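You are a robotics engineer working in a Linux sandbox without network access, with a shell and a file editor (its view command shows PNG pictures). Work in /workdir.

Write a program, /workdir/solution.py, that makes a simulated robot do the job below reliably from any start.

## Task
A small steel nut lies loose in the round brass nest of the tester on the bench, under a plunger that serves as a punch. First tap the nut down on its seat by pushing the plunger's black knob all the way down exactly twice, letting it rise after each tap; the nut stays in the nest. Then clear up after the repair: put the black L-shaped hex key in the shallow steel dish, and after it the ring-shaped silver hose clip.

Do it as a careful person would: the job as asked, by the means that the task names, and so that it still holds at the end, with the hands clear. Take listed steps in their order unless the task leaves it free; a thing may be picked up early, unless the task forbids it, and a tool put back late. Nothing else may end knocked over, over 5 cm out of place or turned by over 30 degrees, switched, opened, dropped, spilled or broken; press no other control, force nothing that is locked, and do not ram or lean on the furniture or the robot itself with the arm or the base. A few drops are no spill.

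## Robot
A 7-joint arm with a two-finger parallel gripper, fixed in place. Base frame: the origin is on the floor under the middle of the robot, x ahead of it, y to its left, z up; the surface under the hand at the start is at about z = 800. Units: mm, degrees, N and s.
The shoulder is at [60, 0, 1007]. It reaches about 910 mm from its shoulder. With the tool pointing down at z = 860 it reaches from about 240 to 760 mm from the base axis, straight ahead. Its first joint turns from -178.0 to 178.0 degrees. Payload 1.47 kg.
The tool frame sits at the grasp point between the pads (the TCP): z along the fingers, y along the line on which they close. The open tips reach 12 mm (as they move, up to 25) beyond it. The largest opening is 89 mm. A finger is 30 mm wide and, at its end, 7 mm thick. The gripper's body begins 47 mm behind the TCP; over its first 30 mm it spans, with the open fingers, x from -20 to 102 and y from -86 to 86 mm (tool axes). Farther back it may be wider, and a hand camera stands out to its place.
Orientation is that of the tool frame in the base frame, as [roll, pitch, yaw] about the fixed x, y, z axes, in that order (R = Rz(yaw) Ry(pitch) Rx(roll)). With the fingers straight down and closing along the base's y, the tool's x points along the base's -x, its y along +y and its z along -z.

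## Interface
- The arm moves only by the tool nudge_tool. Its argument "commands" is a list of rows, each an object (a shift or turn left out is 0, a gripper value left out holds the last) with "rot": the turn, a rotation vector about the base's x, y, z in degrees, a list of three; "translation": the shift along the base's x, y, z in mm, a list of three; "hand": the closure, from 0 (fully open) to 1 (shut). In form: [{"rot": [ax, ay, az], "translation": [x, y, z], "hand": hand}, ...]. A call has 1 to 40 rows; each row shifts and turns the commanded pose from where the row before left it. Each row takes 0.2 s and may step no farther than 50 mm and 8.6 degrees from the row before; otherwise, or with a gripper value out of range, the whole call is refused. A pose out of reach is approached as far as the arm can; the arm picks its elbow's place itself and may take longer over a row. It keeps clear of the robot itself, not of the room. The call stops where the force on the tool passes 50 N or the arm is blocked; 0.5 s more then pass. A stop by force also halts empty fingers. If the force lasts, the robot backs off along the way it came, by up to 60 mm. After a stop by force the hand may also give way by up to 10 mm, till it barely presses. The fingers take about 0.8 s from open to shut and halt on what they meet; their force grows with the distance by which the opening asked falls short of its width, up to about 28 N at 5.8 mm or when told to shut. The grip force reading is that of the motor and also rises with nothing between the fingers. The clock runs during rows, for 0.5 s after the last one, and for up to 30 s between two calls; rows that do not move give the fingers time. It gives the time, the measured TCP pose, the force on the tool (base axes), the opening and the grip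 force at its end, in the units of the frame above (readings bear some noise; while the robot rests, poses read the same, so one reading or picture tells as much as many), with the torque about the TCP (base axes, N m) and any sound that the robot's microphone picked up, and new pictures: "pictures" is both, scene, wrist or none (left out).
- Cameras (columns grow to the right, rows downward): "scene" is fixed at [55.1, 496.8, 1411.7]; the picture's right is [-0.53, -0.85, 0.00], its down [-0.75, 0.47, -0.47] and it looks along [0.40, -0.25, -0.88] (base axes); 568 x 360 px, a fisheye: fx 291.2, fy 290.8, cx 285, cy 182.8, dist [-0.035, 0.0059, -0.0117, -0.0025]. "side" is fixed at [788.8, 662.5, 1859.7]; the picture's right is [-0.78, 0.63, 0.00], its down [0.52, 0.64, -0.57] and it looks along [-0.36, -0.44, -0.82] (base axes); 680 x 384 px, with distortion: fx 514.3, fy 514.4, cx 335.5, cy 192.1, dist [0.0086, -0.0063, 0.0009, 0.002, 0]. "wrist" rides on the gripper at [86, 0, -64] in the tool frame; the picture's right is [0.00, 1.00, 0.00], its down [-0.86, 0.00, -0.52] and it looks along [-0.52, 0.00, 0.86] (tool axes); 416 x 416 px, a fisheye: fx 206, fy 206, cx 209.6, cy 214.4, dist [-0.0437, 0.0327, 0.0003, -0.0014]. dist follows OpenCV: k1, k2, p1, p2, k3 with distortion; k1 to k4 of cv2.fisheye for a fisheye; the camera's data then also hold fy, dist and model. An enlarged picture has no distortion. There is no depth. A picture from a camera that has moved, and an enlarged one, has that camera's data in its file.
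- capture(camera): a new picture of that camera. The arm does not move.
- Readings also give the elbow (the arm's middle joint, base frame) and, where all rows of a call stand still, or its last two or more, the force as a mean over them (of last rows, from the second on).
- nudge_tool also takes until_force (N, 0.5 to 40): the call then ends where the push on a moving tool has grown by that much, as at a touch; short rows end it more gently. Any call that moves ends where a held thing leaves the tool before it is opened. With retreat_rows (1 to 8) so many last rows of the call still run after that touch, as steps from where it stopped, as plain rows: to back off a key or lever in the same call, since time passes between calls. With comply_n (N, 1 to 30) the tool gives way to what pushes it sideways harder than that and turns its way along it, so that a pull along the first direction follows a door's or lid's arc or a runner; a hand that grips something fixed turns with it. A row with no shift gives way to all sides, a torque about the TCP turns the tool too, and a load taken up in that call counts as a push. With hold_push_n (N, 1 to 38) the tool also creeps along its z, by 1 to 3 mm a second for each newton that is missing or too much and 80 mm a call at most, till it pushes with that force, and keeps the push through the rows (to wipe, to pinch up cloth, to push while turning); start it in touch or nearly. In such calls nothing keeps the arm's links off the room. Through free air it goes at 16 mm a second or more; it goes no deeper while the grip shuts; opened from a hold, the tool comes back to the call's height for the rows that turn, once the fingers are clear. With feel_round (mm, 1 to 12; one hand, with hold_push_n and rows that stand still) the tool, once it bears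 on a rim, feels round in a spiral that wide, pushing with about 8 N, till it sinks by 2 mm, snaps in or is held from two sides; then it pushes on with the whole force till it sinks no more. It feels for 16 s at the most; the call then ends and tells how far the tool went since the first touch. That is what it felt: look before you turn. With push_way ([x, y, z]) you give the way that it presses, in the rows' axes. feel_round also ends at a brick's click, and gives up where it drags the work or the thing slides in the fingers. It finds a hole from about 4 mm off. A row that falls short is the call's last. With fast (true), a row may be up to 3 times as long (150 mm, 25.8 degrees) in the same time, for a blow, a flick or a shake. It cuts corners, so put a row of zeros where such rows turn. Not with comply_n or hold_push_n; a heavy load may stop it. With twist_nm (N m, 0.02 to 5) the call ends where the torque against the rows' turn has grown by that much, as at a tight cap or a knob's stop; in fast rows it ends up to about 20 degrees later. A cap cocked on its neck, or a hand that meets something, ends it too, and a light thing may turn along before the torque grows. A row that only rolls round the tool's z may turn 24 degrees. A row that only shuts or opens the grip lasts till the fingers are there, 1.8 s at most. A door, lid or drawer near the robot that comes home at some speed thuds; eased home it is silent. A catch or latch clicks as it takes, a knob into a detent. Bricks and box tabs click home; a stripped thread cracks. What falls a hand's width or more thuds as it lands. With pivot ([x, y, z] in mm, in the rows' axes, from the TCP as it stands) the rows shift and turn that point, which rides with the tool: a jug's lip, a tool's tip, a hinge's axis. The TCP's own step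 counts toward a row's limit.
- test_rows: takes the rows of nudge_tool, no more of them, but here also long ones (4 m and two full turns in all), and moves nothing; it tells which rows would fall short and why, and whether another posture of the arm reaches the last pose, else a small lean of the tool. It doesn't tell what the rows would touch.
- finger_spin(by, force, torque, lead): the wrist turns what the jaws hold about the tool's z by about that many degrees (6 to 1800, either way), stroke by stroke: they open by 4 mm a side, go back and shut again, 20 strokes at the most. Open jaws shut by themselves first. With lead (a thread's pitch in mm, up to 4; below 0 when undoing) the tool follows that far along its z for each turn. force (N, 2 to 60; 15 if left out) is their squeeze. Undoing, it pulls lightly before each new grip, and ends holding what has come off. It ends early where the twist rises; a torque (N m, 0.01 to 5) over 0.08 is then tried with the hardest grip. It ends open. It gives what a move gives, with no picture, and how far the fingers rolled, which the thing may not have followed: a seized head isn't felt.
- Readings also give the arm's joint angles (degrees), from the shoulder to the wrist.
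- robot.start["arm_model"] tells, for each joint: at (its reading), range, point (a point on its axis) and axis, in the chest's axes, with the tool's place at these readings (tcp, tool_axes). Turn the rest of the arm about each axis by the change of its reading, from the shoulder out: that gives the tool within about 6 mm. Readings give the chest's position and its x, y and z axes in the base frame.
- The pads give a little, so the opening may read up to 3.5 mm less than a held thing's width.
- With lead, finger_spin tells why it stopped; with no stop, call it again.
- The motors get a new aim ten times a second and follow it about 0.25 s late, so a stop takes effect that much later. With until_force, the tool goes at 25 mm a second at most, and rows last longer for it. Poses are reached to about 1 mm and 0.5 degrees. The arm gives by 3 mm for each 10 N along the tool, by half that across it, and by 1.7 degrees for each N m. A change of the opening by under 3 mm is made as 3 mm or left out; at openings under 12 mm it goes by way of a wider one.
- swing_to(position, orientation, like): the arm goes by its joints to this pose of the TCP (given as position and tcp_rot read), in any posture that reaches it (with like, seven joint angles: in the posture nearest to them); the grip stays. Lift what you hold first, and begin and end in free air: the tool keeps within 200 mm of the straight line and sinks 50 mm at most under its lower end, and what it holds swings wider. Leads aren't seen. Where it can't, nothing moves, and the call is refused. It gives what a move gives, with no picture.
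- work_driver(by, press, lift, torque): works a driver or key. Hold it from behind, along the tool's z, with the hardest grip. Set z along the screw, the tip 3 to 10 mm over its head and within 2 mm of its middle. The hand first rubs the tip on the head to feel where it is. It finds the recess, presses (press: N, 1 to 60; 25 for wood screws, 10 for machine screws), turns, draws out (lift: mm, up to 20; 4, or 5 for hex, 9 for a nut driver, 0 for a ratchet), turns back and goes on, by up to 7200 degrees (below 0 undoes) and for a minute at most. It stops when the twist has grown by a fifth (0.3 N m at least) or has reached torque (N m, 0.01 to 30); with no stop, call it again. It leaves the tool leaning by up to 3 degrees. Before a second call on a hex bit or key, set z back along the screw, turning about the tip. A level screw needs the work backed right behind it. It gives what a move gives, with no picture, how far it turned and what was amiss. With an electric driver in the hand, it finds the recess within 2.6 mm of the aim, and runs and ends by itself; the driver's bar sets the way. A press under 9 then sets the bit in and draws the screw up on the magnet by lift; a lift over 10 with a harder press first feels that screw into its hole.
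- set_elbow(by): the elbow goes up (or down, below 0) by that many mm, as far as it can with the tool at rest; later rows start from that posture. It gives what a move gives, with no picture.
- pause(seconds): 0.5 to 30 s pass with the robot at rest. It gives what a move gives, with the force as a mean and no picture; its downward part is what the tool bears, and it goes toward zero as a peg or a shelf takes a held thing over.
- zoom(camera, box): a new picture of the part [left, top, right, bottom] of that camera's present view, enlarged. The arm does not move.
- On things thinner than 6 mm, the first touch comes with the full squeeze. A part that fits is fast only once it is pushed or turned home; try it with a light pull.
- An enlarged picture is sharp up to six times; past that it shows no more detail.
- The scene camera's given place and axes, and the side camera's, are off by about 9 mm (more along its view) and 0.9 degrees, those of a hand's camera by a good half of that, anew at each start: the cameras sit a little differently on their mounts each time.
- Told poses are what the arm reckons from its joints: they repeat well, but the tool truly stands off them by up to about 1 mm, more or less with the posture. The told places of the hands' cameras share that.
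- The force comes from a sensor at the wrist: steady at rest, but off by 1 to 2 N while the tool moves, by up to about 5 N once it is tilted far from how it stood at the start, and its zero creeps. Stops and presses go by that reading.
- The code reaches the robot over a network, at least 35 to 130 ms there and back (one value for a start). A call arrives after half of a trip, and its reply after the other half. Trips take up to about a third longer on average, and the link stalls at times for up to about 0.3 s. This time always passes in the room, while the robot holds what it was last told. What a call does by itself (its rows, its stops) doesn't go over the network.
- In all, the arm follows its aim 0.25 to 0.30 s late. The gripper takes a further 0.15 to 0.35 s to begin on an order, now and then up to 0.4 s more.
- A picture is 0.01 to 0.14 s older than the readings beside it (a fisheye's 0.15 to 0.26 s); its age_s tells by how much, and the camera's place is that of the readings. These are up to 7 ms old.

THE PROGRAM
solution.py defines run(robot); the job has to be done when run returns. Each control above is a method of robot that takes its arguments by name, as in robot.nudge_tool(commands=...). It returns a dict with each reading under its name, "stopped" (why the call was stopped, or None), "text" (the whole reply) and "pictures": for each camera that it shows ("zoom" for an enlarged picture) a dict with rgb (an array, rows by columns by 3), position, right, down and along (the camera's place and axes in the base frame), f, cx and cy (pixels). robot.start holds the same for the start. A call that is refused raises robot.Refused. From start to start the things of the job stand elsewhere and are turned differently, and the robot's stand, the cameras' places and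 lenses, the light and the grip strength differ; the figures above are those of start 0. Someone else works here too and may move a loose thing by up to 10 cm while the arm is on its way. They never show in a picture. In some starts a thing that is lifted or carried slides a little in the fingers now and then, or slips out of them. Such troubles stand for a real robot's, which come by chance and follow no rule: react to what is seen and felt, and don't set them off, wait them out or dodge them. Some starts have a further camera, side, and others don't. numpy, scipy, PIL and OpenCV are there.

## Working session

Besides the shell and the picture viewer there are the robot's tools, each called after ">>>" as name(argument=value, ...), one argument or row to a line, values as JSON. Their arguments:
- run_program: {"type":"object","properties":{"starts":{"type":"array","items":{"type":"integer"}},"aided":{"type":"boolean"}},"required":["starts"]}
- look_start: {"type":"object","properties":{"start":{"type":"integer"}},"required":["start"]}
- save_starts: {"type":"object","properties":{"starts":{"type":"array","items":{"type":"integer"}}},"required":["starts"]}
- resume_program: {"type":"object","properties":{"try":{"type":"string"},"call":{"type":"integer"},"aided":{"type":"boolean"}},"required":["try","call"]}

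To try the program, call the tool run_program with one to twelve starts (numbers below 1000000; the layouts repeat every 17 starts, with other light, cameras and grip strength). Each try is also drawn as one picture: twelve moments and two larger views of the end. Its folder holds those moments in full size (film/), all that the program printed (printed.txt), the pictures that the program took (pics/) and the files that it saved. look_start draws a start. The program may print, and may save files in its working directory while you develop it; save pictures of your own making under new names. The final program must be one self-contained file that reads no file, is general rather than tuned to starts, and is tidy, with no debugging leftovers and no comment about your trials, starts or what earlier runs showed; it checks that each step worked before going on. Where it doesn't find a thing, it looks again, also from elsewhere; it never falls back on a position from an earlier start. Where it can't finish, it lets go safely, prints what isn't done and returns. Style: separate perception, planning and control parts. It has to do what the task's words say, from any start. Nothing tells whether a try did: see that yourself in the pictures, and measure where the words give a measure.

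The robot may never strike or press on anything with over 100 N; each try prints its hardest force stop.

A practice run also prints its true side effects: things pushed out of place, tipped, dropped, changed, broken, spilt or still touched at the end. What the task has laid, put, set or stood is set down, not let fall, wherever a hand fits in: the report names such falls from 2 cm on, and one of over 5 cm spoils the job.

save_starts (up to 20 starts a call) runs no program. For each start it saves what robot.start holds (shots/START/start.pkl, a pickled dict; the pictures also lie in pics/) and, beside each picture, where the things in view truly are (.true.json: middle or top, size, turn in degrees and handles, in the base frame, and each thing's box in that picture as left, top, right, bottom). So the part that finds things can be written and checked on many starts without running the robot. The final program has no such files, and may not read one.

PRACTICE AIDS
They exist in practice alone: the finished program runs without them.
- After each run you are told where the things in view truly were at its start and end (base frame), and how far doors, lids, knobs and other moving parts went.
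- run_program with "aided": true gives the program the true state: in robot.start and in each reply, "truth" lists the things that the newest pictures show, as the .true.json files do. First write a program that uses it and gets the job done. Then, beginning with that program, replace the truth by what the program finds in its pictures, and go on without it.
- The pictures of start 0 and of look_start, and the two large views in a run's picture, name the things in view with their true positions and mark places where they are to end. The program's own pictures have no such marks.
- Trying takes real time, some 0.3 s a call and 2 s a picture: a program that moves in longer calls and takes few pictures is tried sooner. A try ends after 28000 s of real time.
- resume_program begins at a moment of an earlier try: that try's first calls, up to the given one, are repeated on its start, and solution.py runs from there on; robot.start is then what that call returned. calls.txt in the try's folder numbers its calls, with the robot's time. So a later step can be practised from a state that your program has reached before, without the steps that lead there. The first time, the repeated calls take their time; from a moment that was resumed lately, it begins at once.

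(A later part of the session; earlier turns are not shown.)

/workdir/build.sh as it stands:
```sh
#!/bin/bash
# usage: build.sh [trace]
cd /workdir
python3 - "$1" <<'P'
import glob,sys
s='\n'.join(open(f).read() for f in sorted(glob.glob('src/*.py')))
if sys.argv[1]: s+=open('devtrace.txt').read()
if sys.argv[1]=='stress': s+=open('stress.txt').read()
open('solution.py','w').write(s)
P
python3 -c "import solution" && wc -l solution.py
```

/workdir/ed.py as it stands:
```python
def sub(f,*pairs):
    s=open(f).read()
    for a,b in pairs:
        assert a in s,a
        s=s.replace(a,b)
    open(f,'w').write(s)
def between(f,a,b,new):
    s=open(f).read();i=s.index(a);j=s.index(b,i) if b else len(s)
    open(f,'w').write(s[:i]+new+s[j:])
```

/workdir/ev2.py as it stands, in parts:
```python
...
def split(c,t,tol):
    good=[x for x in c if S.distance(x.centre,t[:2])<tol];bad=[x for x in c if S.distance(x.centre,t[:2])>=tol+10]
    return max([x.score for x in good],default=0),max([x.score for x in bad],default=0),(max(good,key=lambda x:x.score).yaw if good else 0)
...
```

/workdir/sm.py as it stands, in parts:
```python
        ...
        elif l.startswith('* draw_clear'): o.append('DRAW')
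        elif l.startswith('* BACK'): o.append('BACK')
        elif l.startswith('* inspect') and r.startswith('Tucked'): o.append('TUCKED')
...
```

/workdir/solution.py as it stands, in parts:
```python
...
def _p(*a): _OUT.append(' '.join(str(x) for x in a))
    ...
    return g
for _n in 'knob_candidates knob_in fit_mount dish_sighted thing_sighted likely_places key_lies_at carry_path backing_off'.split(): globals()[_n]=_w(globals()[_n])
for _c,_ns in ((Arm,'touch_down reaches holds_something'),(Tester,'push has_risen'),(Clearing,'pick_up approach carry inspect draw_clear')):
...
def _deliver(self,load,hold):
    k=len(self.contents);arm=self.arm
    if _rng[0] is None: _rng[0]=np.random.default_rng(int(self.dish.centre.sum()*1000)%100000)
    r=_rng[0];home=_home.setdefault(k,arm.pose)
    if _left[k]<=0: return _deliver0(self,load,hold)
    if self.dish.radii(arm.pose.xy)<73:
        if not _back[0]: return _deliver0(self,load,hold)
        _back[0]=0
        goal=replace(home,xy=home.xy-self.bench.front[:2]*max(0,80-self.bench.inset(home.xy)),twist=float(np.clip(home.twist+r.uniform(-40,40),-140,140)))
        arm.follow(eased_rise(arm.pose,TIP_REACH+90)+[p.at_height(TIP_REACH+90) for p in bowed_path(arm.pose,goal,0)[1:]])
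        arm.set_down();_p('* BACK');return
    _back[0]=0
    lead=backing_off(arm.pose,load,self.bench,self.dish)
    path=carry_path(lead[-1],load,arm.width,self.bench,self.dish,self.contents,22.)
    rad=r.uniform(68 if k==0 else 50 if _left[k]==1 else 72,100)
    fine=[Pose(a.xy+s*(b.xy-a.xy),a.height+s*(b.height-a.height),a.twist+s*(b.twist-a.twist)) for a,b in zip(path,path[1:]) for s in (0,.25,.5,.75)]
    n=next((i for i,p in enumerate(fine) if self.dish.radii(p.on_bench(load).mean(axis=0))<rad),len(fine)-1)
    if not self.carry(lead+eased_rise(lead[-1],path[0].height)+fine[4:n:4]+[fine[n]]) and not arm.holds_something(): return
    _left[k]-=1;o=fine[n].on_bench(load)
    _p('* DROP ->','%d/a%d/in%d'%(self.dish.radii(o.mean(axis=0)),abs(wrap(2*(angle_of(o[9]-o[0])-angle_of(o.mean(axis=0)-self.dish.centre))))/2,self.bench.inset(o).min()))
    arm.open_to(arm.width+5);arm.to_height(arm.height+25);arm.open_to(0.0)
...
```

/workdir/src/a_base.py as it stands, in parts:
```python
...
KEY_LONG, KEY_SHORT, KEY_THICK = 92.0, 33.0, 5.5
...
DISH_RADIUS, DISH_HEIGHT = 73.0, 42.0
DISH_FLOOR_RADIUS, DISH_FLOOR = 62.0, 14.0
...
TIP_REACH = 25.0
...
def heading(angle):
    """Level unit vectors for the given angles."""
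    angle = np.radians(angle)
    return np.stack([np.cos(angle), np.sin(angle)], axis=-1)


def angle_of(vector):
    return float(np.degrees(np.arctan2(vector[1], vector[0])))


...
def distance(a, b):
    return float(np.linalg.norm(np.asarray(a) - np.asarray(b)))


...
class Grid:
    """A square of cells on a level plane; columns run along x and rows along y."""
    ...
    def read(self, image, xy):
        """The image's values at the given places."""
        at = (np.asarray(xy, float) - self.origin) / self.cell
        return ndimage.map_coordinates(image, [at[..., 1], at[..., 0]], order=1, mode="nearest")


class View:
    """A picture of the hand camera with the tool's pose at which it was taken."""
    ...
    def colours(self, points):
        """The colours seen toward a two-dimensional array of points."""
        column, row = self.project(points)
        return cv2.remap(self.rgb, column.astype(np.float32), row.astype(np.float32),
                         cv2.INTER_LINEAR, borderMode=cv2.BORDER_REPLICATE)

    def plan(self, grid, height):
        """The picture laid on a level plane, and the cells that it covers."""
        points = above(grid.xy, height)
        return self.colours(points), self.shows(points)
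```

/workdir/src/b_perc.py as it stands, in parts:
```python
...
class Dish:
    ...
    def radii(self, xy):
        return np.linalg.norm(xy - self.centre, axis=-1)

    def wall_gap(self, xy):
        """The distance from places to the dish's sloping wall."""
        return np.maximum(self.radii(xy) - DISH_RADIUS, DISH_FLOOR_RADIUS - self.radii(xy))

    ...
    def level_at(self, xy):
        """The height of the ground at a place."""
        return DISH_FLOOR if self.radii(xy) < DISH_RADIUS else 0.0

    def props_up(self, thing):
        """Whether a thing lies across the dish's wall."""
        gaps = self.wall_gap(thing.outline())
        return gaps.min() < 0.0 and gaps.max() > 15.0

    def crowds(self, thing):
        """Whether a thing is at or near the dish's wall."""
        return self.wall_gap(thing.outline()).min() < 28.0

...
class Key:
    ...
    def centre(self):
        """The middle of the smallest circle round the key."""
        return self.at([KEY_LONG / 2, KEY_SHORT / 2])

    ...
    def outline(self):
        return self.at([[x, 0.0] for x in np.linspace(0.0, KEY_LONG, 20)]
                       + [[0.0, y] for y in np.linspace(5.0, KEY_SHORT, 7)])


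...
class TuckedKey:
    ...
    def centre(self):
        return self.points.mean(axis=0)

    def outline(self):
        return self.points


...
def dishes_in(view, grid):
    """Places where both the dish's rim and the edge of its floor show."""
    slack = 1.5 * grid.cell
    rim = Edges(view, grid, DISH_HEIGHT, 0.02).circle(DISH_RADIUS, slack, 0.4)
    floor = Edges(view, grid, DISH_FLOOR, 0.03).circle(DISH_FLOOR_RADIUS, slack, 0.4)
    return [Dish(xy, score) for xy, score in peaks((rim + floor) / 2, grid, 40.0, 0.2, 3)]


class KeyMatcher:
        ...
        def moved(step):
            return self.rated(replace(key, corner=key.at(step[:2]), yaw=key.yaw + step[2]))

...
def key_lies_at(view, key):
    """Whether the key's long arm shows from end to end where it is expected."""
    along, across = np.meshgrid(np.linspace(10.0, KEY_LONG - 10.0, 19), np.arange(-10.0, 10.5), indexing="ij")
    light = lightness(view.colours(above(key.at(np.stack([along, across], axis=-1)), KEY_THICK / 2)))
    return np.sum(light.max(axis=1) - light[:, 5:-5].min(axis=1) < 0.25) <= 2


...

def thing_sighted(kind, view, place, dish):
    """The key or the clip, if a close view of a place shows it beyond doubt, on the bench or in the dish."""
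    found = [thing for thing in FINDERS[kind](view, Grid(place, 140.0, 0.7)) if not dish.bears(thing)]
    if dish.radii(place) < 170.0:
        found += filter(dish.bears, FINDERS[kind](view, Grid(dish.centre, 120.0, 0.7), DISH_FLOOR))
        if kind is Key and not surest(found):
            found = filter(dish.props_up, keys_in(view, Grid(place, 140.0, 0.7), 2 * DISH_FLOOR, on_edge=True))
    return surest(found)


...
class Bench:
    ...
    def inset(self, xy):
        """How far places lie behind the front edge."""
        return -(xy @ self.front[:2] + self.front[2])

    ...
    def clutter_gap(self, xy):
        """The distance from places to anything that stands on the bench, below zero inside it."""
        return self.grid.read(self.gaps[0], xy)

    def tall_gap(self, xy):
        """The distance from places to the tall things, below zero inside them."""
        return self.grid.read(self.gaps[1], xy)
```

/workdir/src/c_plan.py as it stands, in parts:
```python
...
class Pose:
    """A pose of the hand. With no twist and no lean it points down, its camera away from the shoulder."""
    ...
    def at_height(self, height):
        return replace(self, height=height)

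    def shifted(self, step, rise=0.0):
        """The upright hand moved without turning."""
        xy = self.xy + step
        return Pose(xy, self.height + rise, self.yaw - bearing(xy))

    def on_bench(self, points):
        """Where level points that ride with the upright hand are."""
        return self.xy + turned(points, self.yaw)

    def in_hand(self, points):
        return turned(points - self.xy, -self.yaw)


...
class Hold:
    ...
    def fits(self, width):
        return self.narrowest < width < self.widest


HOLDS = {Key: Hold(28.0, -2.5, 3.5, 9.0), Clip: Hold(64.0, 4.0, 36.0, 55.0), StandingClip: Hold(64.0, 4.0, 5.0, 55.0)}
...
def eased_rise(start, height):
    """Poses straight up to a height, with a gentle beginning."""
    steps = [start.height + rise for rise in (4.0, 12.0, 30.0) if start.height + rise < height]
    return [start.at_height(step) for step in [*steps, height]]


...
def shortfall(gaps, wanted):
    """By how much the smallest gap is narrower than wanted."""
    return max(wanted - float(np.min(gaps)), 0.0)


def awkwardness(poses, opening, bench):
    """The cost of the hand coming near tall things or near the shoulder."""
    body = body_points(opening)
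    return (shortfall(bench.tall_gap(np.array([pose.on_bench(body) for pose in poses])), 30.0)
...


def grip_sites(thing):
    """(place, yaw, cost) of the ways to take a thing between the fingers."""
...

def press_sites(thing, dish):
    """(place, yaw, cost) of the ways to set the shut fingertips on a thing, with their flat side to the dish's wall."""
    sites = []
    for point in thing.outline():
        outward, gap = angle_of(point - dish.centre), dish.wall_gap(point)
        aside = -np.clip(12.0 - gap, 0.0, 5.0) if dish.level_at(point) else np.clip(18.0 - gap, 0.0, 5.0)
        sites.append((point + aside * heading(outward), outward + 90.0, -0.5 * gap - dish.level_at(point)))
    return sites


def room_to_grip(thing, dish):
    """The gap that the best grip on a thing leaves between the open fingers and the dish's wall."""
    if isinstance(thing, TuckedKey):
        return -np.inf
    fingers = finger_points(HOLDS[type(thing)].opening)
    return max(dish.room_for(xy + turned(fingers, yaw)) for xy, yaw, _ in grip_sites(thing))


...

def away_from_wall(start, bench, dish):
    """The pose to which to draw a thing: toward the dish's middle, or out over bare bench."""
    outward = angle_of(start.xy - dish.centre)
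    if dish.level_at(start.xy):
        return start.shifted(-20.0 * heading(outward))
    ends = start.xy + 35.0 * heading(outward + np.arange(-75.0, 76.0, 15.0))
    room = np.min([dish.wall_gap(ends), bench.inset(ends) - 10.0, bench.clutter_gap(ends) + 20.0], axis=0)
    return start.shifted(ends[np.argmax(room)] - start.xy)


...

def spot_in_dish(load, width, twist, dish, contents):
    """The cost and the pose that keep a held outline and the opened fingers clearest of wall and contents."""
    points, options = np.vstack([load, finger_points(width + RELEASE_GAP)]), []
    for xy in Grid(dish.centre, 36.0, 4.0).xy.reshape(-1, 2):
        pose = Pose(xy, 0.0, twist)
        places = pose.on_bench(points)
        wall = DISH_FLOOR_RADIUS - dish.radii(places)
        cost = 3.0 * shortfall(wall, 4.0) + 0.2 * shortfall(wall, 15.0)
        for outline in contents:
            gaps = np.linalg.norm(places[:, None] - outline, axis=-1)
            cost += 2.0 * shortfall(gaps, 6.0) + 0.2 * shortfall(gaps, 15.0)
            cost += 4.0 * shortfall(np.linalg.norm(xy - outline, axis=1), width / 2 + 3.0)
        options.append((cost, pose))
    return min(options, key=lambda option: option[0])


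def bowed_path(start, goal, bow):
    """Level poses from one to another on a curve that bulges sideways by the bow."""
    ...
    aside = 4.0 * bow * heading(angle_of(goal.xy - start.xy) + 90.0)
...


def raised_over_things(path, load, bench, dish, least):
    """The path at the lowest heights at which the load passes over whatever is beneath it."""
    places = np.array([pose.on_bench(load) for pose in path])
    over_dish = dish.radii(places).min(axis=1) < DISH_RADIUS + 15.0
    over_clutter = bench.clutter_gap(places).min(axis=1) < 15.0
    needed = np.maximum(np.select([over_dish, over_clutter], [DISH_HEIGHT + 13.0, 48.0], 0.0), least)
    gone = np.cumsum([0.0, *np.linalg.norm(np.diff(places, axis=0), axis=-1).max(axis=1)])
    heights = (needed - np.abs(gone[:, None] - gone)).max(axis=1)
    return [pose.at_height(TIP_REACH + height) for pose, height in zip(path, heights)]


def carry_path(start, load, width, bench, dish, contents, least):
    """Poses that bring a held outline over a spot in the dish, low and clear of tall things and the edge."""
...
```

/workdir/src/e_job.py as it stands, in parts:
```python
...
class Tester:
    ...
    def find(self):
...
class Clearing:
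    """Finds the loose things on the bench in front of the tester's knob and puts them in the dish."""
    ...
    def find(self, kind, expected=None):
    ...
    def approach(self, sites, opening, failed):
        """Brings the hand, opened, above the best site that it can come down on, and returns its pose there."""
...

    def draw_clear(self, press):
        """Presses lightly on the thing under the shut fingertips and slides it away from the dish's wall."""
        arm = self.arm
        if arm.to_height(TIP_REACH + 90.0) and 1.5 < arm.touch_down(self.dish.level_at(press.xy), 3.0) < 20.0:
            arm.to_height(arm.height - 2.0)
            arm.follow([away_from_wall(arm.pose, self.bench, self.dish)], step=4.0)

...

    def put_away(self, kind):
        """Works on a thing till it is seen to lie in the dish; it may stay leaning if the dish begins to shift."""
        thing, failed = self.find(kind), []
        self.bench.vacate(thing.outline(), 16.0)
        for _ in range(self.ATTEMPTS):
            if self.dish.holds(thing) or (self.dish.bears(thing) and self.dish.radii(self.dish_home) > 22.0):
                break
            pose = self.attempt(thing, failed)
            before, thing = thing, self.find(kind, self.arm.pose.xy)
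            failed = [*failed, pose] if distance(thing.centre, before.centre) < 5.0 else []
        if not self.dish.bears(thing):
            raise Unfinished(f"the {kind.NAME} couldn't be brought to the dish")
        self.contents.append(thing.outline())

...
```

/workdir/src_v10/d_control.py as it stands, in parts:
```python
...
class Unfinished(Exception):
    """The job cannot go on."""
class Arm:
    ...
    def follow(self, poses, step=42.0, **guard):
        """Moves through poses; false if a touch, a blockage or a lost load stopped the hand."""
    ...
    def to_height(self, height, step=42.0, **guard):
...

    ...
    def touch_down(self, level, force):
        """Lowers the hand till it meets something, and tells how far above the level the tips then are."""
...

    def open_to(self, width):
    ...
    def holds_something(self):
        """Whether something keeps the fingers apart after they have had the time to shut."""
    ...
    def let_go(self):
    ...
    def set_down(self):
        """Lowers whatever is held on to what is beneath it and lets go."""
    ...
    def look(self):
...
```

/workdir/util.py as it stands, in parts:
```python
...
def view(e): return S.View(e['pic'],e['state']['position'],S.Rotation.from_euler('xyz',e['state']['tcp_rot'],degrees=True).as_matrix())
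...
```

View /workdir/v/m.jpg

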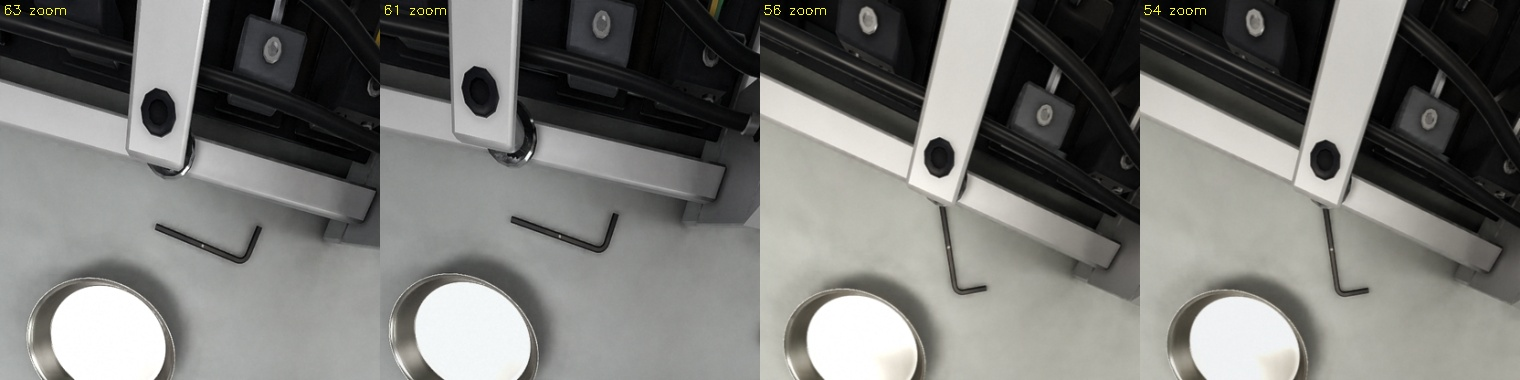

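```bash
cd /workdir && python3 - <<'E'
from ed import *
sub('src/a_base.py',('''        return self.colours(points), self.shows(points)
''','''        return self.colours(points), self.shows(points)


class WholeView(View):
    """A view that also counts what shows beside and beyond the fingers."""
    shows = View.frames
'''))
sub('src/b_perc.py',('''def thing_sighted(''','''def dish_under_hand(view, dish):
    """The dish as it shows round the hand that is over it; unchanged unless it plainly stands somewhere else."""
    found = [other for other in dishes_in(WholeView(view.picture, view.tcp, view.tool), Grid(dish.centre, 190.0, 1.5))
             if other.score > 0.35 and dish.radii(other.centre) < 115.0]
    return found[0] if found and dish.radii(found[0].centre) > 18.0 else dish


def thing_sighted('''))
between('src/c_plan.py','def press_sites','def room_to_grip','''def press_sites(thing, dish):
    """(place, yaw, cost) of the ways to set the shut fingertips on a thing; near the dish's wall they face it."""
    sites = []
    for point in thing.outline():
        outward, gap, level = angle_of(point - dish.centre), dish.wall_gap(point), dish.level_at(point)
        aside = -np.clip(12.0 - gap, 0.0, 5.0) if level else np.clip(18.0 - gap, 0.0, 5.0)
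        sites += [(point + aside * heading(outward), outward + turn, -0.5 * min(gap, 40.0) - level)
                  for turn in ([90] if gap < 40.0 else range(0, 180, 15))]
    return sites


''')
between('src/c_plan.py','def away_from_wall','def spot_in_dish','''def drawn_clear(start, bench, dish):
    """The pose to which to draw a thing: toward the dish's middle, or out over bare bench."""
    if dish.level_at(start.xy):
        return start.shifted(20.0 * heading(angle_of(dish.centre - start.xy)))
    ends = start.xy + 35.0 * heading(np.arange(0.0, 360.0, 15.0))
    room = [dish.radii(ends) - DISH_RADIUS, bench.inset(ends) - 10.0,
            bench.clutter_gap(ends) + 20.0, bench.tall_gap(ends) / 2]
    return start.shifted(ends[np.argmax(np.min(room, axis=0))] - start.xy)


def backing_off(start, load, width, bench, dish):
    """Poses that free a held outline before it is lifted: along the dish's overhang, or away from clutter.

    A key that is gripped across its flats stands on edge, hooked over the rim, and has to go straight up.
    """
    def cost(pose):
        return shortfall(bench.clutter_gap(pose.on_bench(load)), 4.0) + 0.4 * distance(pose.xy, start.xy)

    eased = start.at_height(start.height + 4.0)
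    nearest = min(start.on_bench(load), key=dish.radii)
    if dish.level_at(start.xy) or width < KEY_THICK:
        return [eased]
    if dish.radii(nearest) < DISH_RADIUS + 10.0:
        outward = heading(angle_of(nearest - dish.centre))
        return [start.shifted(out * outward, up) for out, up in ((0.0, 4.0), (15.0, 4.0), (24.0, 18.0), (32.0, 36.0))]
    return [eased, min((eased.shifted(step) for step in Grid((0.0, 0.0), 12.0, 4.0).xy.reshape(-1, 2)), key=cost)]


''')
between('src/e_job.py','    def draw_clear','    def put_away','''    def come_down(self, pose):
        """Lowers the hand, slowly near tall things, till it touches; tells how far above the ground the tips are."""
        if not awkwardness([pose], self.arm.width, self.bench):
            self.arm.to_height(TIP_REACH + 90.0)
        return self.arm.touch_down(self.dish.level_at(pose.xy), 3.0)

    def draw_clear(self, press):
        """Presses lightly on the thing under the shut fingertips and slides it to where there is more room."""
        if 1.5 < self.come_down(press) < 20.0:
            self.arm.to_height(self.arm.height - 2.0)
            self.arm.follow([drawn_clear(self.arm.pose, self.bench, self.dish)], step=4.0)

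    def pick_up(self, thing, grip, trusted):
        """Comes down round a thing and grips it; true if it is then between the fingers."""
        arm, hold, propped = self.arm, HOLDS[type(thing)], self.dish.props_up(thing)
        if not -9.0 < self.come_down(grip) < (15.0 if propped else 9.0):
            return False
        if isinstance(thing, Key) and not trusted and not key_lies_at(arm.look(), thing):
            return False
        for rise in (hold.rise, 20.0) if propped else (hold.rise,):
            arm.to_height(arm.height + rise)
            arm.open_to(0.0)
            if hold.fits(arm.width):
                return True
            arm.open_to(max(hold.opening, arm.width + 8.0))
        return False

    def carry(self, path):
        """Follows a path with a held thing, feeling its way where there is little room."""
        guard = {"until_force": 10.0} if awkwardness(path, self.arm.width, self.bench) > 25.0 else {}
        return self.arm.follow(path, **guard)

    def dish_is_below(self):
        """Looks down at the end of a carry; false if the dish has been moved, whose new place is then noted."""
        dish = dish_under_hand(self.arm.look(), self.dish)
        if dish is self.dish:
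            return True
        self.dish, self.dish_home = dish, dish.centre
        return False

    def deliver(self, load, hold):
        """Sets a held outline down in the dish, or back where it lay if the dish isn't felt where it was."""
        arm, origin = self.arm, self.arm.pose
        hang = max(arm.height - TIP_REACH - self.dish.level_at(origin.xy), 0.0)
        for least in (22.0, 55.0, 70.0, 100.0):
            lead = backing_off(arm.pose, load, arm.width, self.bench, self.dish)
            path = carry_path(lead[-1], load, arm.width, self.bench, self.dish, self.contents, least)
            path = [pose.at_height(pose.height + hang) for pose in path]
            carried = self.carry(lead + eased_rise(lead[-1], path[0].height) + path[1:]) and hold.fits(arm.width)
            over_dish = carried and self.dish_is_below()
            if over_dish and arm.touch_down(DISH_FLOOR + hang, 4.0) < 15.0:
                arm.let_go()
                return
            if not arm.holds_something():
                return
            if over_dish:
                self.carry([pose.at_height(path[-1].height) for pose in [*path[::-1], origin]])
                arm.set_down()
                self.dish = self.find(Dish, self.dish.centre)
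                return
        raise Unfinished("the way to the dish is blocked")

    def attempt(self, thing, failed):
        """Takes a thing to the dish or, if the wall is in the way, draws it clear; returns the pose tried.

        Near the wall, and wherever grips keep failing, the two are tried in turn till the thing moves.
        """
        room, crowded = room_to_grip(thing, self.dish), self.dish.crowds(thing)
        if room < -6.0 or ((crowded or len(failed) > 2) and (len(failed) + (room < 0.0)) % 2):
            pose = self.approach(press_sites(thing, self.dish), 0.0, failed)
            self.draw_clear(pose)
        else:
            hold = HOLDS[type(thing)]
            pose = self.approach(grip_sites(thing), hold.opening, failed)
            if self.pick_up(thing, pose, trusted=crowded or bool(failed)):
                self.deliver(pose.in_hand(thing.outline()), hold)
        return pose

''')
sub('devtrace.txt',("dish_sighted thing_sighted likely","dish_sighted dish_under_hand thing_sighted likely"))
sub('stress.txt',("lead=backing_off(arm.pose,load,self.bench","lead=backing_off(arm.pose,load,arm.width,self.bench"))
sub('sm.py',("        elif l.startswith('* BACK')","""        elif l.startswith('* dish_under_hand'):
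            a=[[float(x) for x in s.split()] for s in re.findall(r'\\[([-\\d. ]+)\\]',l)]
            if a[0]!=a[1]: o.append('REAIM%d,%d#%s'%(a[1][0]-a[0][0],a[1][1]-a[0][1],pic))
        elif l.startswith('* FAKE'): o.append('\\n   FAKE'+r)
        elif l.startswith('* BACK')"""))
sub('build.sh',("if sys.argv[1]=='stress': s+=open('stress.txt').read()","if sys.argv[1].startswith('stress'): s+=open(sys.argv[1]+'.txt').read()"))
E
cat > stress2.txt <<'E'

# ---- development test: wrong belief about the dish, and things set down by the machine ----
_todo={0:['dish','tall','dish','tall','dish'],1:['tall','dish','dish']};_rng=[None];_home={};_again=[0]
_deliver0=Clearing.deliver;_holds0=Dish.holds
Clearing.ATTEMPTS=30
def _deliver(self,load,hold):
    k=len(self.contents);arm=self.arm;_again[0]=0
    if _rng[0] is None: _rng[0]=np.random.default_rng(int(self.dish.centre.sum()*1000)%100000)
    r=_rng[0];home=_home.setdefault(k,arm.pose)
    if not _todo[k]: return _deliver0(self,load,hold)
    if self.dish.radii(arm.pose.xy)<73:
        arm.follow(eased_rise(arm.pose,TIP_REACH+90)+[p.at_height(TIP_REACH+90) for p in bowed_path(arm.pose,home,0)[1:]])
        arm.set_down();_p('* BACK');return
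    if _todo[k].pop(0)=='dish':
        while True:
            off=r.uniform(30,100)*heading(r.uniform(0,360));c=self.dish.centre+off
            if self.bench.inset(c)>min(65,self.bench.inset(self.dish.centre)-5) and self.bench.tall_gap(c[None])[0]>90 and self.bench.clutter_gap(c[None])[0]>60: break
        _p('* FAKE ->','dish%d,%d'%tuple(-off));self.dish=replace(self.dish,centre=c)
        return _deliver0(self,load,hold)
    xy=self.bench.grid.xy[::3,::3].reshape(-1,2);want=r.uniform(45,70)
    ok=(abs(self.bench.tall_gap(xy)-want)<3)&(self.bench.inset(xy)>90)&(self.dish.radii(xy)>135)&(self.bench.clutter_gap(xy)>40)
    if not ok.any(): return _deliver0(self,load,hold)
    c=min(xy[ok],key=lambda p:2*self.dish.radii(p)+distance(p,home.xy))
    goal=min((Pose(c,0.,t) for t in range(-145,146,10)),key=lambda p:awkwardness([p],arm.width,self.bench))
    mid=replace(arm.pose,twist=goal.twist)
    arm.follow(eased_rise(arm.pose,TIP_REACH+60)+[p.at_height(TIP_REACH+60) for p in bowed_path(arm.pose,mid,0)[1:]])
    if arm.holds_something(): arm.follow([p.at_height(TIP_REACH+60) for p in bowed_path(mid,goal,0)[1:]],until_force=6)
    arm.set_down();_p('* FAKE ->','tall%d'%want)
Clearing.deliver=_deliver
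import sys as _sys
def _holds(self,thing):
    r=_holds0(self,thing)
    if _sys._getframe(1).f_code.co_name=='put_away':
        _p('* holds ->',r)
        if r and type(thing) in (Key,Clip) and room_to_grip(thing,self)>0 and _todo[0 if isinstance(thing,Key) else 1] and _again[0]<3: _again[0]+=1;return False
    return r
Dish.holds=_holds
E
./build.sh stress2
```

```text
1447 solution.py
```

>>> run_program(
  starts=[13,8,2,6,9,11],
  aided=true,
)

```text
start 13: the program ran to its end; ended at 636 s after 286 calls; force stops 0; side effects: none; picture: runs/016_start13/film.png
truly, at the start (base frame, mm): tester plunger middle [657.0, 318.0, 1006.0], slid to -0.0 (shut 0.0, open 62.0); hex key middle [334.0, 100.0, 802.0], turned -82.0 degrees; steel parts dish middle [139.0, 330.0, 821.0], turned 43.0 degrees; hose clip middle [535.0, 103.0, 806.0], turned -135.0 degrees
truly, at the end (base frame, mm): tester plunger middle [657.0, 318.0, 1006.0], slid to -0.0 (shut 0.0, open 62.0); hex key middle [138.0, 336.0, 816.0], turned 167.0 degrees; steel parts dish middle [136.0, 331.0, 821.0], turned 44.0 degrees; hose clip middle [123.0, 356.0, 820.0], turned -136.0 degrees; sponge middle [481.0, 340.0, 816.0]
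truly, parts that move: tester plunger slides from 0 (shut) to 62 (open) mm: -0 at the start, -0 to 62 on the way, -0 at the end; tester reset button slides from 0 (shut) to 4 (open) mm: -0 at the start, -0 to -0 on the way, -0 at the end; tester power switch turns from 0 (shut) to 90 (open) degrees: 0 at the start, 0 to 0 on the way, 0 at the end; tester air valve turns from 0 (shut) to 90 (open) degrees: 0 at the start, 0 to 0 on the way, 0 at the end
Done: the nut is tapped twice, and the hex key and the hose clip lie in the dish.

start 8: the program ran to its end; ended at 1018 s after 463 calls; force stops 0; side effects: dish was pushed out of place; picture: runs/016_start8/film.png
truly, at the start (base frame, mm): tester plunger middle [728.0, 318.0, 1006.0], slid to -0.0 (shut 0.0, open 62.0); hex key middle [571.0, 50.0, 802.0], turned -139.0 degrees; steel parts dish middle [196.0, 397.0, 821.0], turned -5.0 degrees; hose clip middle [488.0, 198.0, 806.0], turned 36.0 degrees
truly, at the end (base frame, mm): tester plunger middle [728.0, 318.0, 1006.0], slid to -0.0 (shut 0.0, open 62.0); hex key middle [162.0, 372.0, 816.0], turned -24.0 degrees; steel parts dish middle [162.0, 365.0, 821.0], turned -99.0 degrees; hose clip middle [150.0, 351.0, 820.0], turned -110.0 degrees
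truly, parts that move: tester plunger slides from 0 (shut) to 62 (open) mm: -0 at the start, -0 to 62 on the way, -0 at the end; tester reset button slides from 0 (shut) to 4 (open) mm: -0 at the start, -0 to -0 on the way, -0 at the end; tester power switch turns from 0 (shut) to 90 (open) degrees: 0 at the start, 0 to 0 on the way, 0 at the end; tester air valve turns from 0 (shut) to 90 (open) degrees: 0 at the start, 0 to 0 on the way, 0 at the end; kitchen scale tare button slides from 0 (shut) to 2 (open) mm: -0 at the start, -0 to -0 on the way, -0 at the end
Done: the nut is tapped twice, and the hex key and the hose clip lie in the dish.

start 2: the program ran to its end; ended at 479 s after 234 calls; force stops 0; side effects: dish was pushed out of place; picture: runs/016_start2/film.png
truly, at the start (base frame, mm): tester plunger middle [622.0, 354.0, 1006.0], slid to -0.0 (shut 0.0, open 62.0); hex key middle [368.0, 93.0, 802.0], turned 157.0 degrees; steel parts dish middle [207.0, 332.0, 821.0], turned 169.0 degrees; hose clip middle [429.0, -29.0, 806.0], turned 71.0 degrees
truly, at the end (base frame, mm): tester plunger middle [622.0, 354.0, 1006.0], slid to -0.0 (shut 0.0, open 62.0); hex key middle [83.0, 362.0, 816.0], turned -129.0 degrees; steel parts dish middle [85.0, 371.0, 821.0], turned -138.0 degrees; hose clip middle [73.0, 363.0, 824.0], turned -61.0 degrees
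truly, parts that move: tester plunger slides from 0 (shut) to 62 (open) mm: -0 at the start, -0 to 62 on the way, -0 at the end; tester reset button slides from 0 (shut) to 4 (open) mm: -0 at the start, -0 to -0 on the way, -0 at the end; tester power switch turns from 0 (shut) to 90 (open) degrees: 0 at the start, 0 to 0 on the way, 0 at the end; tester air valve turns from 0 (shut) to 90 (open) degrees: 0 at the start, 0 to 0 on the way, 0 at the end; kitchen scale tare button slides from 0 (shut) to 2 (open) mm: -0 at the start, -0 to -0 on the way, -0 at the end
Done: the nut is tapped twice, and the hex key and the hose clip lie in the dish.

start 6: the program ran to its end; ended at 354 s after 169 calls; force stops 0; side effects: dish was pushed out of place; picture: runs/016_start6/film.png
truly, at the start (base frame, mm): tester plunger middle [657.0, 318.0, 1006.0], slid to -0.0 (shut 0.0, open 62.0); hex key middle [433.0, 159.0, 802.0], turned -68.0 degrees; steel parts dish middle [261.0, 295.0, 821.0], turned -59.0 degrees; hose clip middle [429.0, 1.0, 806.0], turned -88.0 degrees
truly, at the end (base frame, mm): tester plunger middle [657.0, 318.0, 1006.0], slid to -0.0 (shut 0.0, open 62.0); hex key middle [106.0, 466.0, 816.0], turned -53.0 degrees; steel parts dish middle [107.0, 449.0, 821.0], turned -95.0 degrees; hose clip middle [97.0, 448.0, 824.0], turned -109.0 degrees
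truly, parts that move: tester plunger slides from 0 (shut) to 62 (open) mm: -0 at the start, -0 to 62 on the way, -0 at the end; tester reset button slides from 0 (shut) to 4 (open) mm: -0 at the start, -0 to -0 on the way, -0 at the end; tester power switch turns from 0 (shut) to 90 (open) degrees: 0 at the start, 0 to 0 on the way, 0 at the end; tester air valve turns from 0 (shut) to 90 (open) degrees: 0 at the start, 0 to 0 on the way, 0 at the end; kitchen scale tare button slides from 0 (shut) to 2 (open) mm: -0 at the start, -0 to -0 on the way, -0 at the end
Done: the nut is tapped twice, and the hex key and the hose clip lie in the dish.

start 9: the program ran to its end; ended at 547 s after 240 calls; force stops 0; side effects: hose clip was let fall 4 cm into its place; picture: runs/016_start9/film.png
truly, at the start (base frame, mm): tester plunger middle [657.0, 318.0, 1006.0], slid to -0.0 (shut 0.0, open 62.0); hex key middle [489.0, 97.0, 802.0], turned 53.0 degrees; steel parts dish middle [172.0, 311.0, 821.0], turned -165.0 degrees; hose clip middle [372.0, 197.0, 806.0], turned -158.0 degrees
truly, at the end (base frame, mm): tester plunger middle [657.0, 318.0, 1006.0], slid to -0.0 (shut 0.0, open 62.0); hex key middle [152.0, 315.0, 816.0], turned 31.0 degrees; steel parts dish middle [152.0, 321.0, 821.0], turned -155.0 degrees; hose clip middle [190.0, 319.0, 822.0], turned -44.0 degrees; sponge middle [481.0, 340.0, 816.0]
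truly, parts that move: tester plunger slides from 0 (shut) to 62 (open) mm: -0 at the start, -0 to 62 on the way, -0 at the end; tester reset button slides from 0 (shut) to 4 (open) mm: -0 at the start, -0 to -0 on the way, -0 at the end; tester power switch turns from 0 (shut) to 90 (open) degrees: 0 at the start, 0 to 0 on the way, 0 at the end; tester air valve turns from 0 (shut) to 90 (open) degrees: 0 at the start, 0 to 0 on the way, 0 at the end; kitchen scale tare button slides from 0 (shut) to 2 (open) mm: -0 at the start, -0 to -0 on the way, -0 at the end
Done: the nut is tapped twice, and the hex key and the hose clip lie in the dish.

start 11: the program ran to its end; ended at 576 s after 259 calls; force stops 0; side effects: none; picture: runs/016_start11/film.png
truly, at the start (base frame, mm): tester plunger middle [640.0, -190.0, 1006.0], slid to -0.0 (shut 0.0, open 62.0); hex key middle [365.0, -224.0, 802.0], turned 10.0 degrees; steel parts dish middle [276.0, 95.0, 821.0], turned -66.0 degrees; hose clip middle [284.0, -312.0, 806.0], turned -101.0 degrees
truly, at the end (base frame, mm): tester plunger middle [640.0, -190.0, 1006.0], slid to -0.0 (shut 0.0, open 62.0); hex key middle [271.0, 92.0, 816.0], turned -84.0 degrees; steel parts dish middle [275.0, 96.0, 821.0], turned -65.0 degrees; hose clip middle [251.0, 103.0, 820.0], turned 69.0 degrees; sponge middle [530.0, -50.0, 816.0]
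truly, parts that move: tester plunger slides from 0 (shut) to 62 (open) mm: -0 at the start, -0 to 62 on the way, -0 at the end; tester reset button slides from 0 (shut) to 4 (open) mm: -0 at the start, -0 to -0 on the way, -0 at the end; tester power switch turns from 0 (shut) to 90 (open) degrees: 0 at the start, 0 to 0 on the way, 0 at the end; tester air valve turns from 0 (shut) to 90 (open) degrees: 0 at the start, 0 to 0 on the way, 0 at the end
Done: the nut is tapped twice, and the hex key and the hose clip lie in the dish.
```

```bash
cd /workdir && python3 sm.py '016*' | sed 's/cal\[[^p]*pT hT pT hT//'
```

```text
016_start11  (r331 z2 t0) K89 v0 notthere#17 pickFAIL (r274 z2 t0) K84 K89 v0 pick5.9 
   FAKEdish-46,53 REAIM-48,54#21 off32 SLIP@80z55 (r39 z28 t50) K66#22 V0 pick5.9 v0 BACK (r297 z2 t0) K87 v0 pick5.9 SLIP@112z60 
   FAKEtall48 (r114 z2 t180) K71 v0 pick6.3 
   FAKEdish-40,40 off31 REAIM-42,42#26 V0 (r6 z16 t180) K89 IN V0 pick6.3 v-1 BACK (r294 z2 t180) K88 v0 pick5.9 v0 
   FAKEtall56 (r135 z2 t180) K87 v0 pick6.3 
   FAKEdish2,49 REAIM1,48#33 V0 (r5 z16 t180) K91 IN (r408 z6 t0) C89 v-5 pick41.9 v-1 
   FAKEtall62 (r143 z6 t0) C85 v-5 pick41.9 
   FAKEdish-27,-33 REAIM-30,-34#38 V-1 (r28 z20 t0) C80 IN V-5 pick41.6 v-1 BACK (r410 z6 t0) C90 v-5 pick41.6 
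   FAKEdish-60,38 REAIM-60,39#42 off32 V0 (r25 z20 t0) C80 IN (r5 z16 t180) K87
016_start13  (r301 z2 t0) K90 v0 pick5.9 
   FAKEdish52,-57 SLIP@67z32 (r181 z2 t0) K95 K90 v14 pickFAIL K90 v14 pickFAIL K91 v14 pickFAIL K91 v11 DRAW K91 v14 pickFAIL K91 v4 DRAW (r146 z2 t0) K90 v0 pick5.9 v-1 
   FAKEtall54 (r156 z2 t0) K86 v0 pick5.9 
   FAKEdish-92,13 off32 REAIM-42,-42#29 SLIP@155z55 (r43 z19 t75) K76 V0 pick4.9 v0 BACK (r289 z2 t180) K90 v0 pick5.9 SLIP@184z60 
   FAKEtall67 (r298 z2 t180) K92 v0 pick5.9 
   FAKEdish-61,-59 SLIP@199z22 (r294 z2 t180) K92 v0 pick5.9 SLIP@213z22 (r277 z2 t180) K93 v0 pick5.9 REAIM-61,-60#39 V0 (r5 z16 t180) K87 IN (r459 z6 t0) C94 v-5 pick41.2 SLIP@248z60 
   FAKEtall59 (r274 z6 t0) C82 v-5 pick41.2 
   FAKEdish-25,-19 SLIP@260z29 (r150 z6 t0) C87 v-5 pick41.9 
   FAKEdish-14,-33 REAIM-37,-52#45 V4 (r28 z20 t0) C74 IN (r5 z16 t180) K81
016_start2  (r288 z2 t0) K91 v0 pick6.0 
   FAKEdish0,47 REAIM1,46#18 V0 (r2 z16 t0) K95 IN V0 pick6.0 v0 BACK (r268 z2 t0) K92 v0 pick6.5 SLIP@102z60 
   FAKEtall57 (r275 z2 t0) K92 v0 pick6.5 
   FAKEdish-14,-40 SLIP@117z55 DISHMOVED-5,6 (r128 z2 t0) K92 K84 v0 pick6.0 v0 
   FAKEtall62 (r150 z2 t0) K93 v0 pick6.5 
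   FAKEdish1,45 REAIM-1,43#29 V0 (r6 z16 t0) K93 IN (r431 z6 t0) C80 v-5 pick40.0 v-1 
   FAKEtall50 (r144 z6 t0) C77 v-5 pick40.0 
   FAKEdish54,-60 REAIM-58,-30#34 off31 V4 DISHMOVED-117,33 (r6 z22 t9) C87 IN V-5 pick42.3 v-1 BACK (r520 z6 t0) C95 v-5 pick42.0 
   FAKEdish-42,-69 REAIM-42,-70#38 V4 (r14 z24 t12) C85 IN (r9 z16 t0) K81
016_start6  (r219 z2 t0) K92 v0 pick5.9 
   FAKEdish34,-23 V9 DISHMOVED-22,14 (r14 z16 t0) K91 IN (r361 z6 t0) C92 v-5 pick41.9 v-1 
   FAKEtall55 (r142 z6 t0) C72 v7 pickFAIL (r143 z6 t0) C72 v7 pickFAIL C73 v-5 pick40.0 
   FAKEdish65,-59 REAIM-66,78#24 off31 V4 DISHMOVED-131,139 (r11 z25 t2) C75 IN V-5 pick41.9 v-1 BACK (r554 z6 t0) C78 v-4 pick41.9 
   FAKEdish50,16 REAIM49,18#28 V4 (r10 z24 t10) C83 IN (r17 z16 t0) K80
016_start8  (r510 z2 t0) K91 v0 pick6.0 
   FAKEdish9,-29 REAIM-54,37#18 off31 V2 DISHMOVED-63,67 (r12 z16 t0) K92 IN V0 pick5.7 SLIP@84z90 BACK (r438 z2 t0) K94 K93 v0 pick6.0 v0 
   FAKEtall65 (r144 z2 t0) K92 v0 pick6.5 
   FAKEdish81,-22 SLIP@118z22 (r172 z2 t0) K95 K88 v56 pickFAIL K93 v57 pickFAIL K92 v57 pickFAIL K94 v4 DRAW (r158 z2 t0) K93 v0 pick6.5 SLIP@173z30 v30 
   FAKEtall46 (r62 z2 t180) K62#33 v20 pickFAIL K-#34 K-#36 K-#37 K-#39 K-#40 TUCKED v4 DRAW (r61 z2 t180) K-#41 K-#43 K64#44 K-#45 K-#47 K-#48 TUCKED v-1 DRAW (r60 z2 t180) K-#49 K-#51 K-#52 K-#54 K-#55 TUCKED K62#56 K-#57 TUCKED K-#58 TUCKED v4 DRAW (r69 z2 t180) K-#59 K62#61 K-#62 K-#63 K-#64 K-#66 K-#67 TUCKED K-#68 TUCKED v4 DRAW (r85 z2 t180) K-#69 K-#71 K-#72 K-#74 K-#75 TUCKED K-#76 TUCKED v4 DRAW (r88 z2 t180) K-#77 K-#79 K-#80 K-#82 K-#83 TUCKED K-#84 TUCKED v4 DRAW (r108 z2 t180) K82 v0 pick6.0 
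   FAKEdish-55,20 V-13 DISHMOVED29,-99 (r83 z2 t180) K88 v4 DRAW (r84 z2 t180) K82 v4 DRAW (r88 z2 t180) K79 v0 pick6.5 off31 V0 (r2 z16 t180) K92 IN (r366 z6 t0) C76 v-5 pick41.6 v0 
   FAKEtall52 (r191 z6 t0) C82 v-4 pick41.6 
   FAKEdish-43,-15 REAIM-45,-16#94 off31 V4 (r25 z20 t0) C69#96 IN V0 pick41.6 SLIP@422z90 BACK (r9 z23 t6) C80 IN V0 pick42.1 v1 BACK (r363 z6 t0) C93 v-5 pick41.6 
   FAKEdish-32,-37 REAIM-30,-37#99 V-1 (r18 z20 t0) C69#101 IN (r7 z16 t180) K95
016_start9  (r382 z2 t0) K92 v0 pick6.0 
   FAKEdish57,-65 SLIP@65z37 DISHMOVED-20,8 (r103 z2 t0) K80 v0 pick6.4 v2 
   FAKEtall68 (r122 z2 t0) K86 v0 pick6.4 
   FAKEdish-81,-19 off32 REAIM-45,-76#22 off31 V0 (r5 z16 t0) K94 IN V0 pick6.0 SLIP@115z90 BACK (r154 z2 t180) K88 K94 v0 pick6.0 v0 
   FAKEtall64 (r149 z2 t180) K91 v0 pick6.0 
   FAKEdish-41,20 off32 REAIM-43,19#29 V0 (r6 z16 t180) K95 IN (r252 z6 t0) C84 v-5 pick42.0 v-1 
   FAKEtall52 (r147 z6 t0) C78 v-5 pick41.2 
   FAKEdish-61,5 off32 off31 SLIP@186z29 (r153 z6 t0) C81 v22 pickFAIL C81 v22 pickFAIL C79 v24 pickFAIL C81 v11 DRAW (r144 z6 t0) C78 v-5 pick40.0 
   FAKEdish-33,14 SLIP@232z55 (r38 z22 t8) C79 IN (r6 z16 t180) K95
```

```bash
cd /workdir && python3 - <<'E'
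import re,glob,numpy as np
n=0
for f in sorted(glob.glob('runs/*/trace.txt'),key=lambda f:(int(f.split('start')[1].split('/')[0]),f)):
    last={};ev=[];failed=False;slips=0;first={}
    for l in open(f):
        r=l.split('->')[-1]
        if l.startswith('* pick_up'): failed='False' in r; 
        if l.startswith('* pick_up') and not failed or l.startswith('* draw'): last={}
        if 'held thing' in l: slips+=1
        m=re.match(r'\* sighted (Key|Clip)',l)
        if m and 'None' not in r:
            p=np.array([float(x) for x in re.search(r'\[([-\d. ]+)\]',r)[1].split()])
            if m[1] in last and np.linalg.norm(p-last[m[1]])>20 and float(r.split(',')[-1].strip()[:-1])>.8: ev.append((m[1],int(np.linalg.norm(p-last[m[1]]))))
            last[m[1]]=p
    print(f.split('/')[1],'slips',slips,ev[:3],end=' | ')
E
```

```text
011_start0 slips 0 [('Key', 24)] | 012_start0 slips 3 [('Clip', 63)] | 013_start0 slips 4 [] | 014_start1 slips 0 [] | 014_start2 slips 0 [('Key', 55)] | 015_start2 slips 0 [] | 016_start2 slips 2 [] | 013_start3 slips 4 [] | 015_start3 slips 4 [('Key', 56)] | 011_start4 slips 0 [] | 012_start4 slips 2 [] | 013_start4 slips 2 [] | 014_start5 slips 1 [] | 015_start5 slips 0 [] | 014_start6 slips 0 [('Key', 44)] | 016_start6 slips 0 [] | 013_start7 slips 10 [] | 011_start8 slips 0 [('Key', 82)] | 012_start8 slips 6 [] | 015_start8 slips 4 [] | 016_start8 slips 4 [] | 014_start9 slips 5 [] | 016_start9 slips 4 [] | 014_start10 slips 6 [] | 011_start11 slips 0 [] | 012_start11 slips 0 [] | 013_start11 slips 0 [] | 016_start11 slips 2 [('Key', 47)] | 014_start12 slips 0 [('Key', 95)] | 015_start13 slips 1 [] | 016_start13 slips 7 [] | 011_start14 slips 0 [] | 012_start14 slips 4 [] | 013_start14 slips 4 [('Key', 86)] | 011_start15 slips 0 [('Key',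 86)] | 012_start15 slips 0 [] | 013_start15 slips 0 [('Key', 66)] | 015_start16 slips 6 [('Key', 91)] | 008_start17 slips 2 [] | 009_start18 slips 2 [('Key', 70)] | 009_start19 slips 2 [] | 008_start20 slips 0 [('Key', 72)] | 009_start21 slips 0 [] | 008_start22 slips 0 [('Key', 78)] | 009_start23 slips 0 [] | 009_start24 slips 0 [] | 010_start25 slips 0 [('Key', 85)] | 009_start26 slips 1 [] | 009_start27 slips 4 [('Key', 52)] | 010_start27 slips 0 [] | 010_start28 slips 0 [] | 009_start29 slips 0 [] | 009_start30 slips 0 [('Key', 51)] | 010_start31 slips 3 [] | 010_start32 slips 0 [] | 010_start33 slips 0 [] | 010_start34 slips 0 [] | 010_start37 slips 0 [('Key', 70)] | 010_start41 slips 3 [] | 010_start44 slips 0 [] | 
```

```bash
cd /workdir && python3 - <<'E'
import re,glob,numpy as np
R={}
for f in sorted(glob.glob('runs/01[1-6]*/trace.txt')):
    pend=None;dish=None;kind=None
    for l in open(f):
        if l.startswith('T dish'): dish=np.array([float(x) for x in l.split()[2:4]])
        if l.startswith('* pick_up'): kind='key' if 'Key' in l else 'clip'
        if 'held thing' in l:
            p=np.array([float(x) for x in re.search(r'\[([^\]]*)\]',l)[1].split()])
            pend=p if np.linalg.norm(p[:2]-dish)>135 else None
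        if pend is not None and l.startswith('T '+str(kind)):
            q=[float(x) for x in l.split()[2:]]
            R.setdefault((kind,'low' if pend[2]<860 else 'mid' if pend[2]<895 else 'high'),[]).append((int(np.linalg.norm(pend[:2]-q[:2])),int(q[3])));pend=None
for k in sorted(R): print(k,sorted(R[k]))
E
```

```text
('clip', 'high') [(17, 0)]
('clip', 'low') [(4, 0), (16, 0), (30, 0)]
('clip', 'mid') [(6, 0)]
('key', 'high') [(23, 0), (41, 0), (54, 0), (62, 180), (73, 148), (76, 180), (81, 180), (92, 0), (125, 0)]
('key', 'low') [(14, 0), (18, 0), (27, 0), (31, 0), (32, 0), (41, 0), (41, 0), (42, 0), (43, 180), (46, 0), (46, 180), (53, 0), (58, 0), (58, 0), (64, 0), (64, 180)]
('key', 'mid') [(6, 0), (31, 180), (41, 180), (42, 8), (43, 180), (77, 0), (84, 0), (84, 0)]
```

```bash
cd /workdir && python3 - <<'E'
from ed import *
sub('src/c_plan.py',('''    """The path at the lowest heights at which the load passes over whatever is beneath it."""''','''    """The path at the lowest heights at which the load clears the clutter and the dish, even if that has moved."""'''),
('< DISH_RADIUS + 15.0\n    over_clutter','< DISH_RADIUS + 65.0\n    over_clutter'))
sub('src/e_job.py',('''        for least in (22.0, 55.0, 70.0, 100.0):
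            lead = backing_off(arm.pose, load, arm.width, self.bench, self.dish)
''','''        lead = backing_off(origin, load, arm.width, self.bench, self.dish)
        for least in (22.0, 55.0, 70.0, 100.0):
'''),('''                self.dish = self.find(Dish, self.dish.centre)
                return
        raise Unfinished("the way''','''                self.dish = self.find(Dish, self.dish.centre)
                return
            lead = [arm.pose]
        raise Unfinished("the way'''))
E
./build.sh trace
```

```text
1411 solution.py
```

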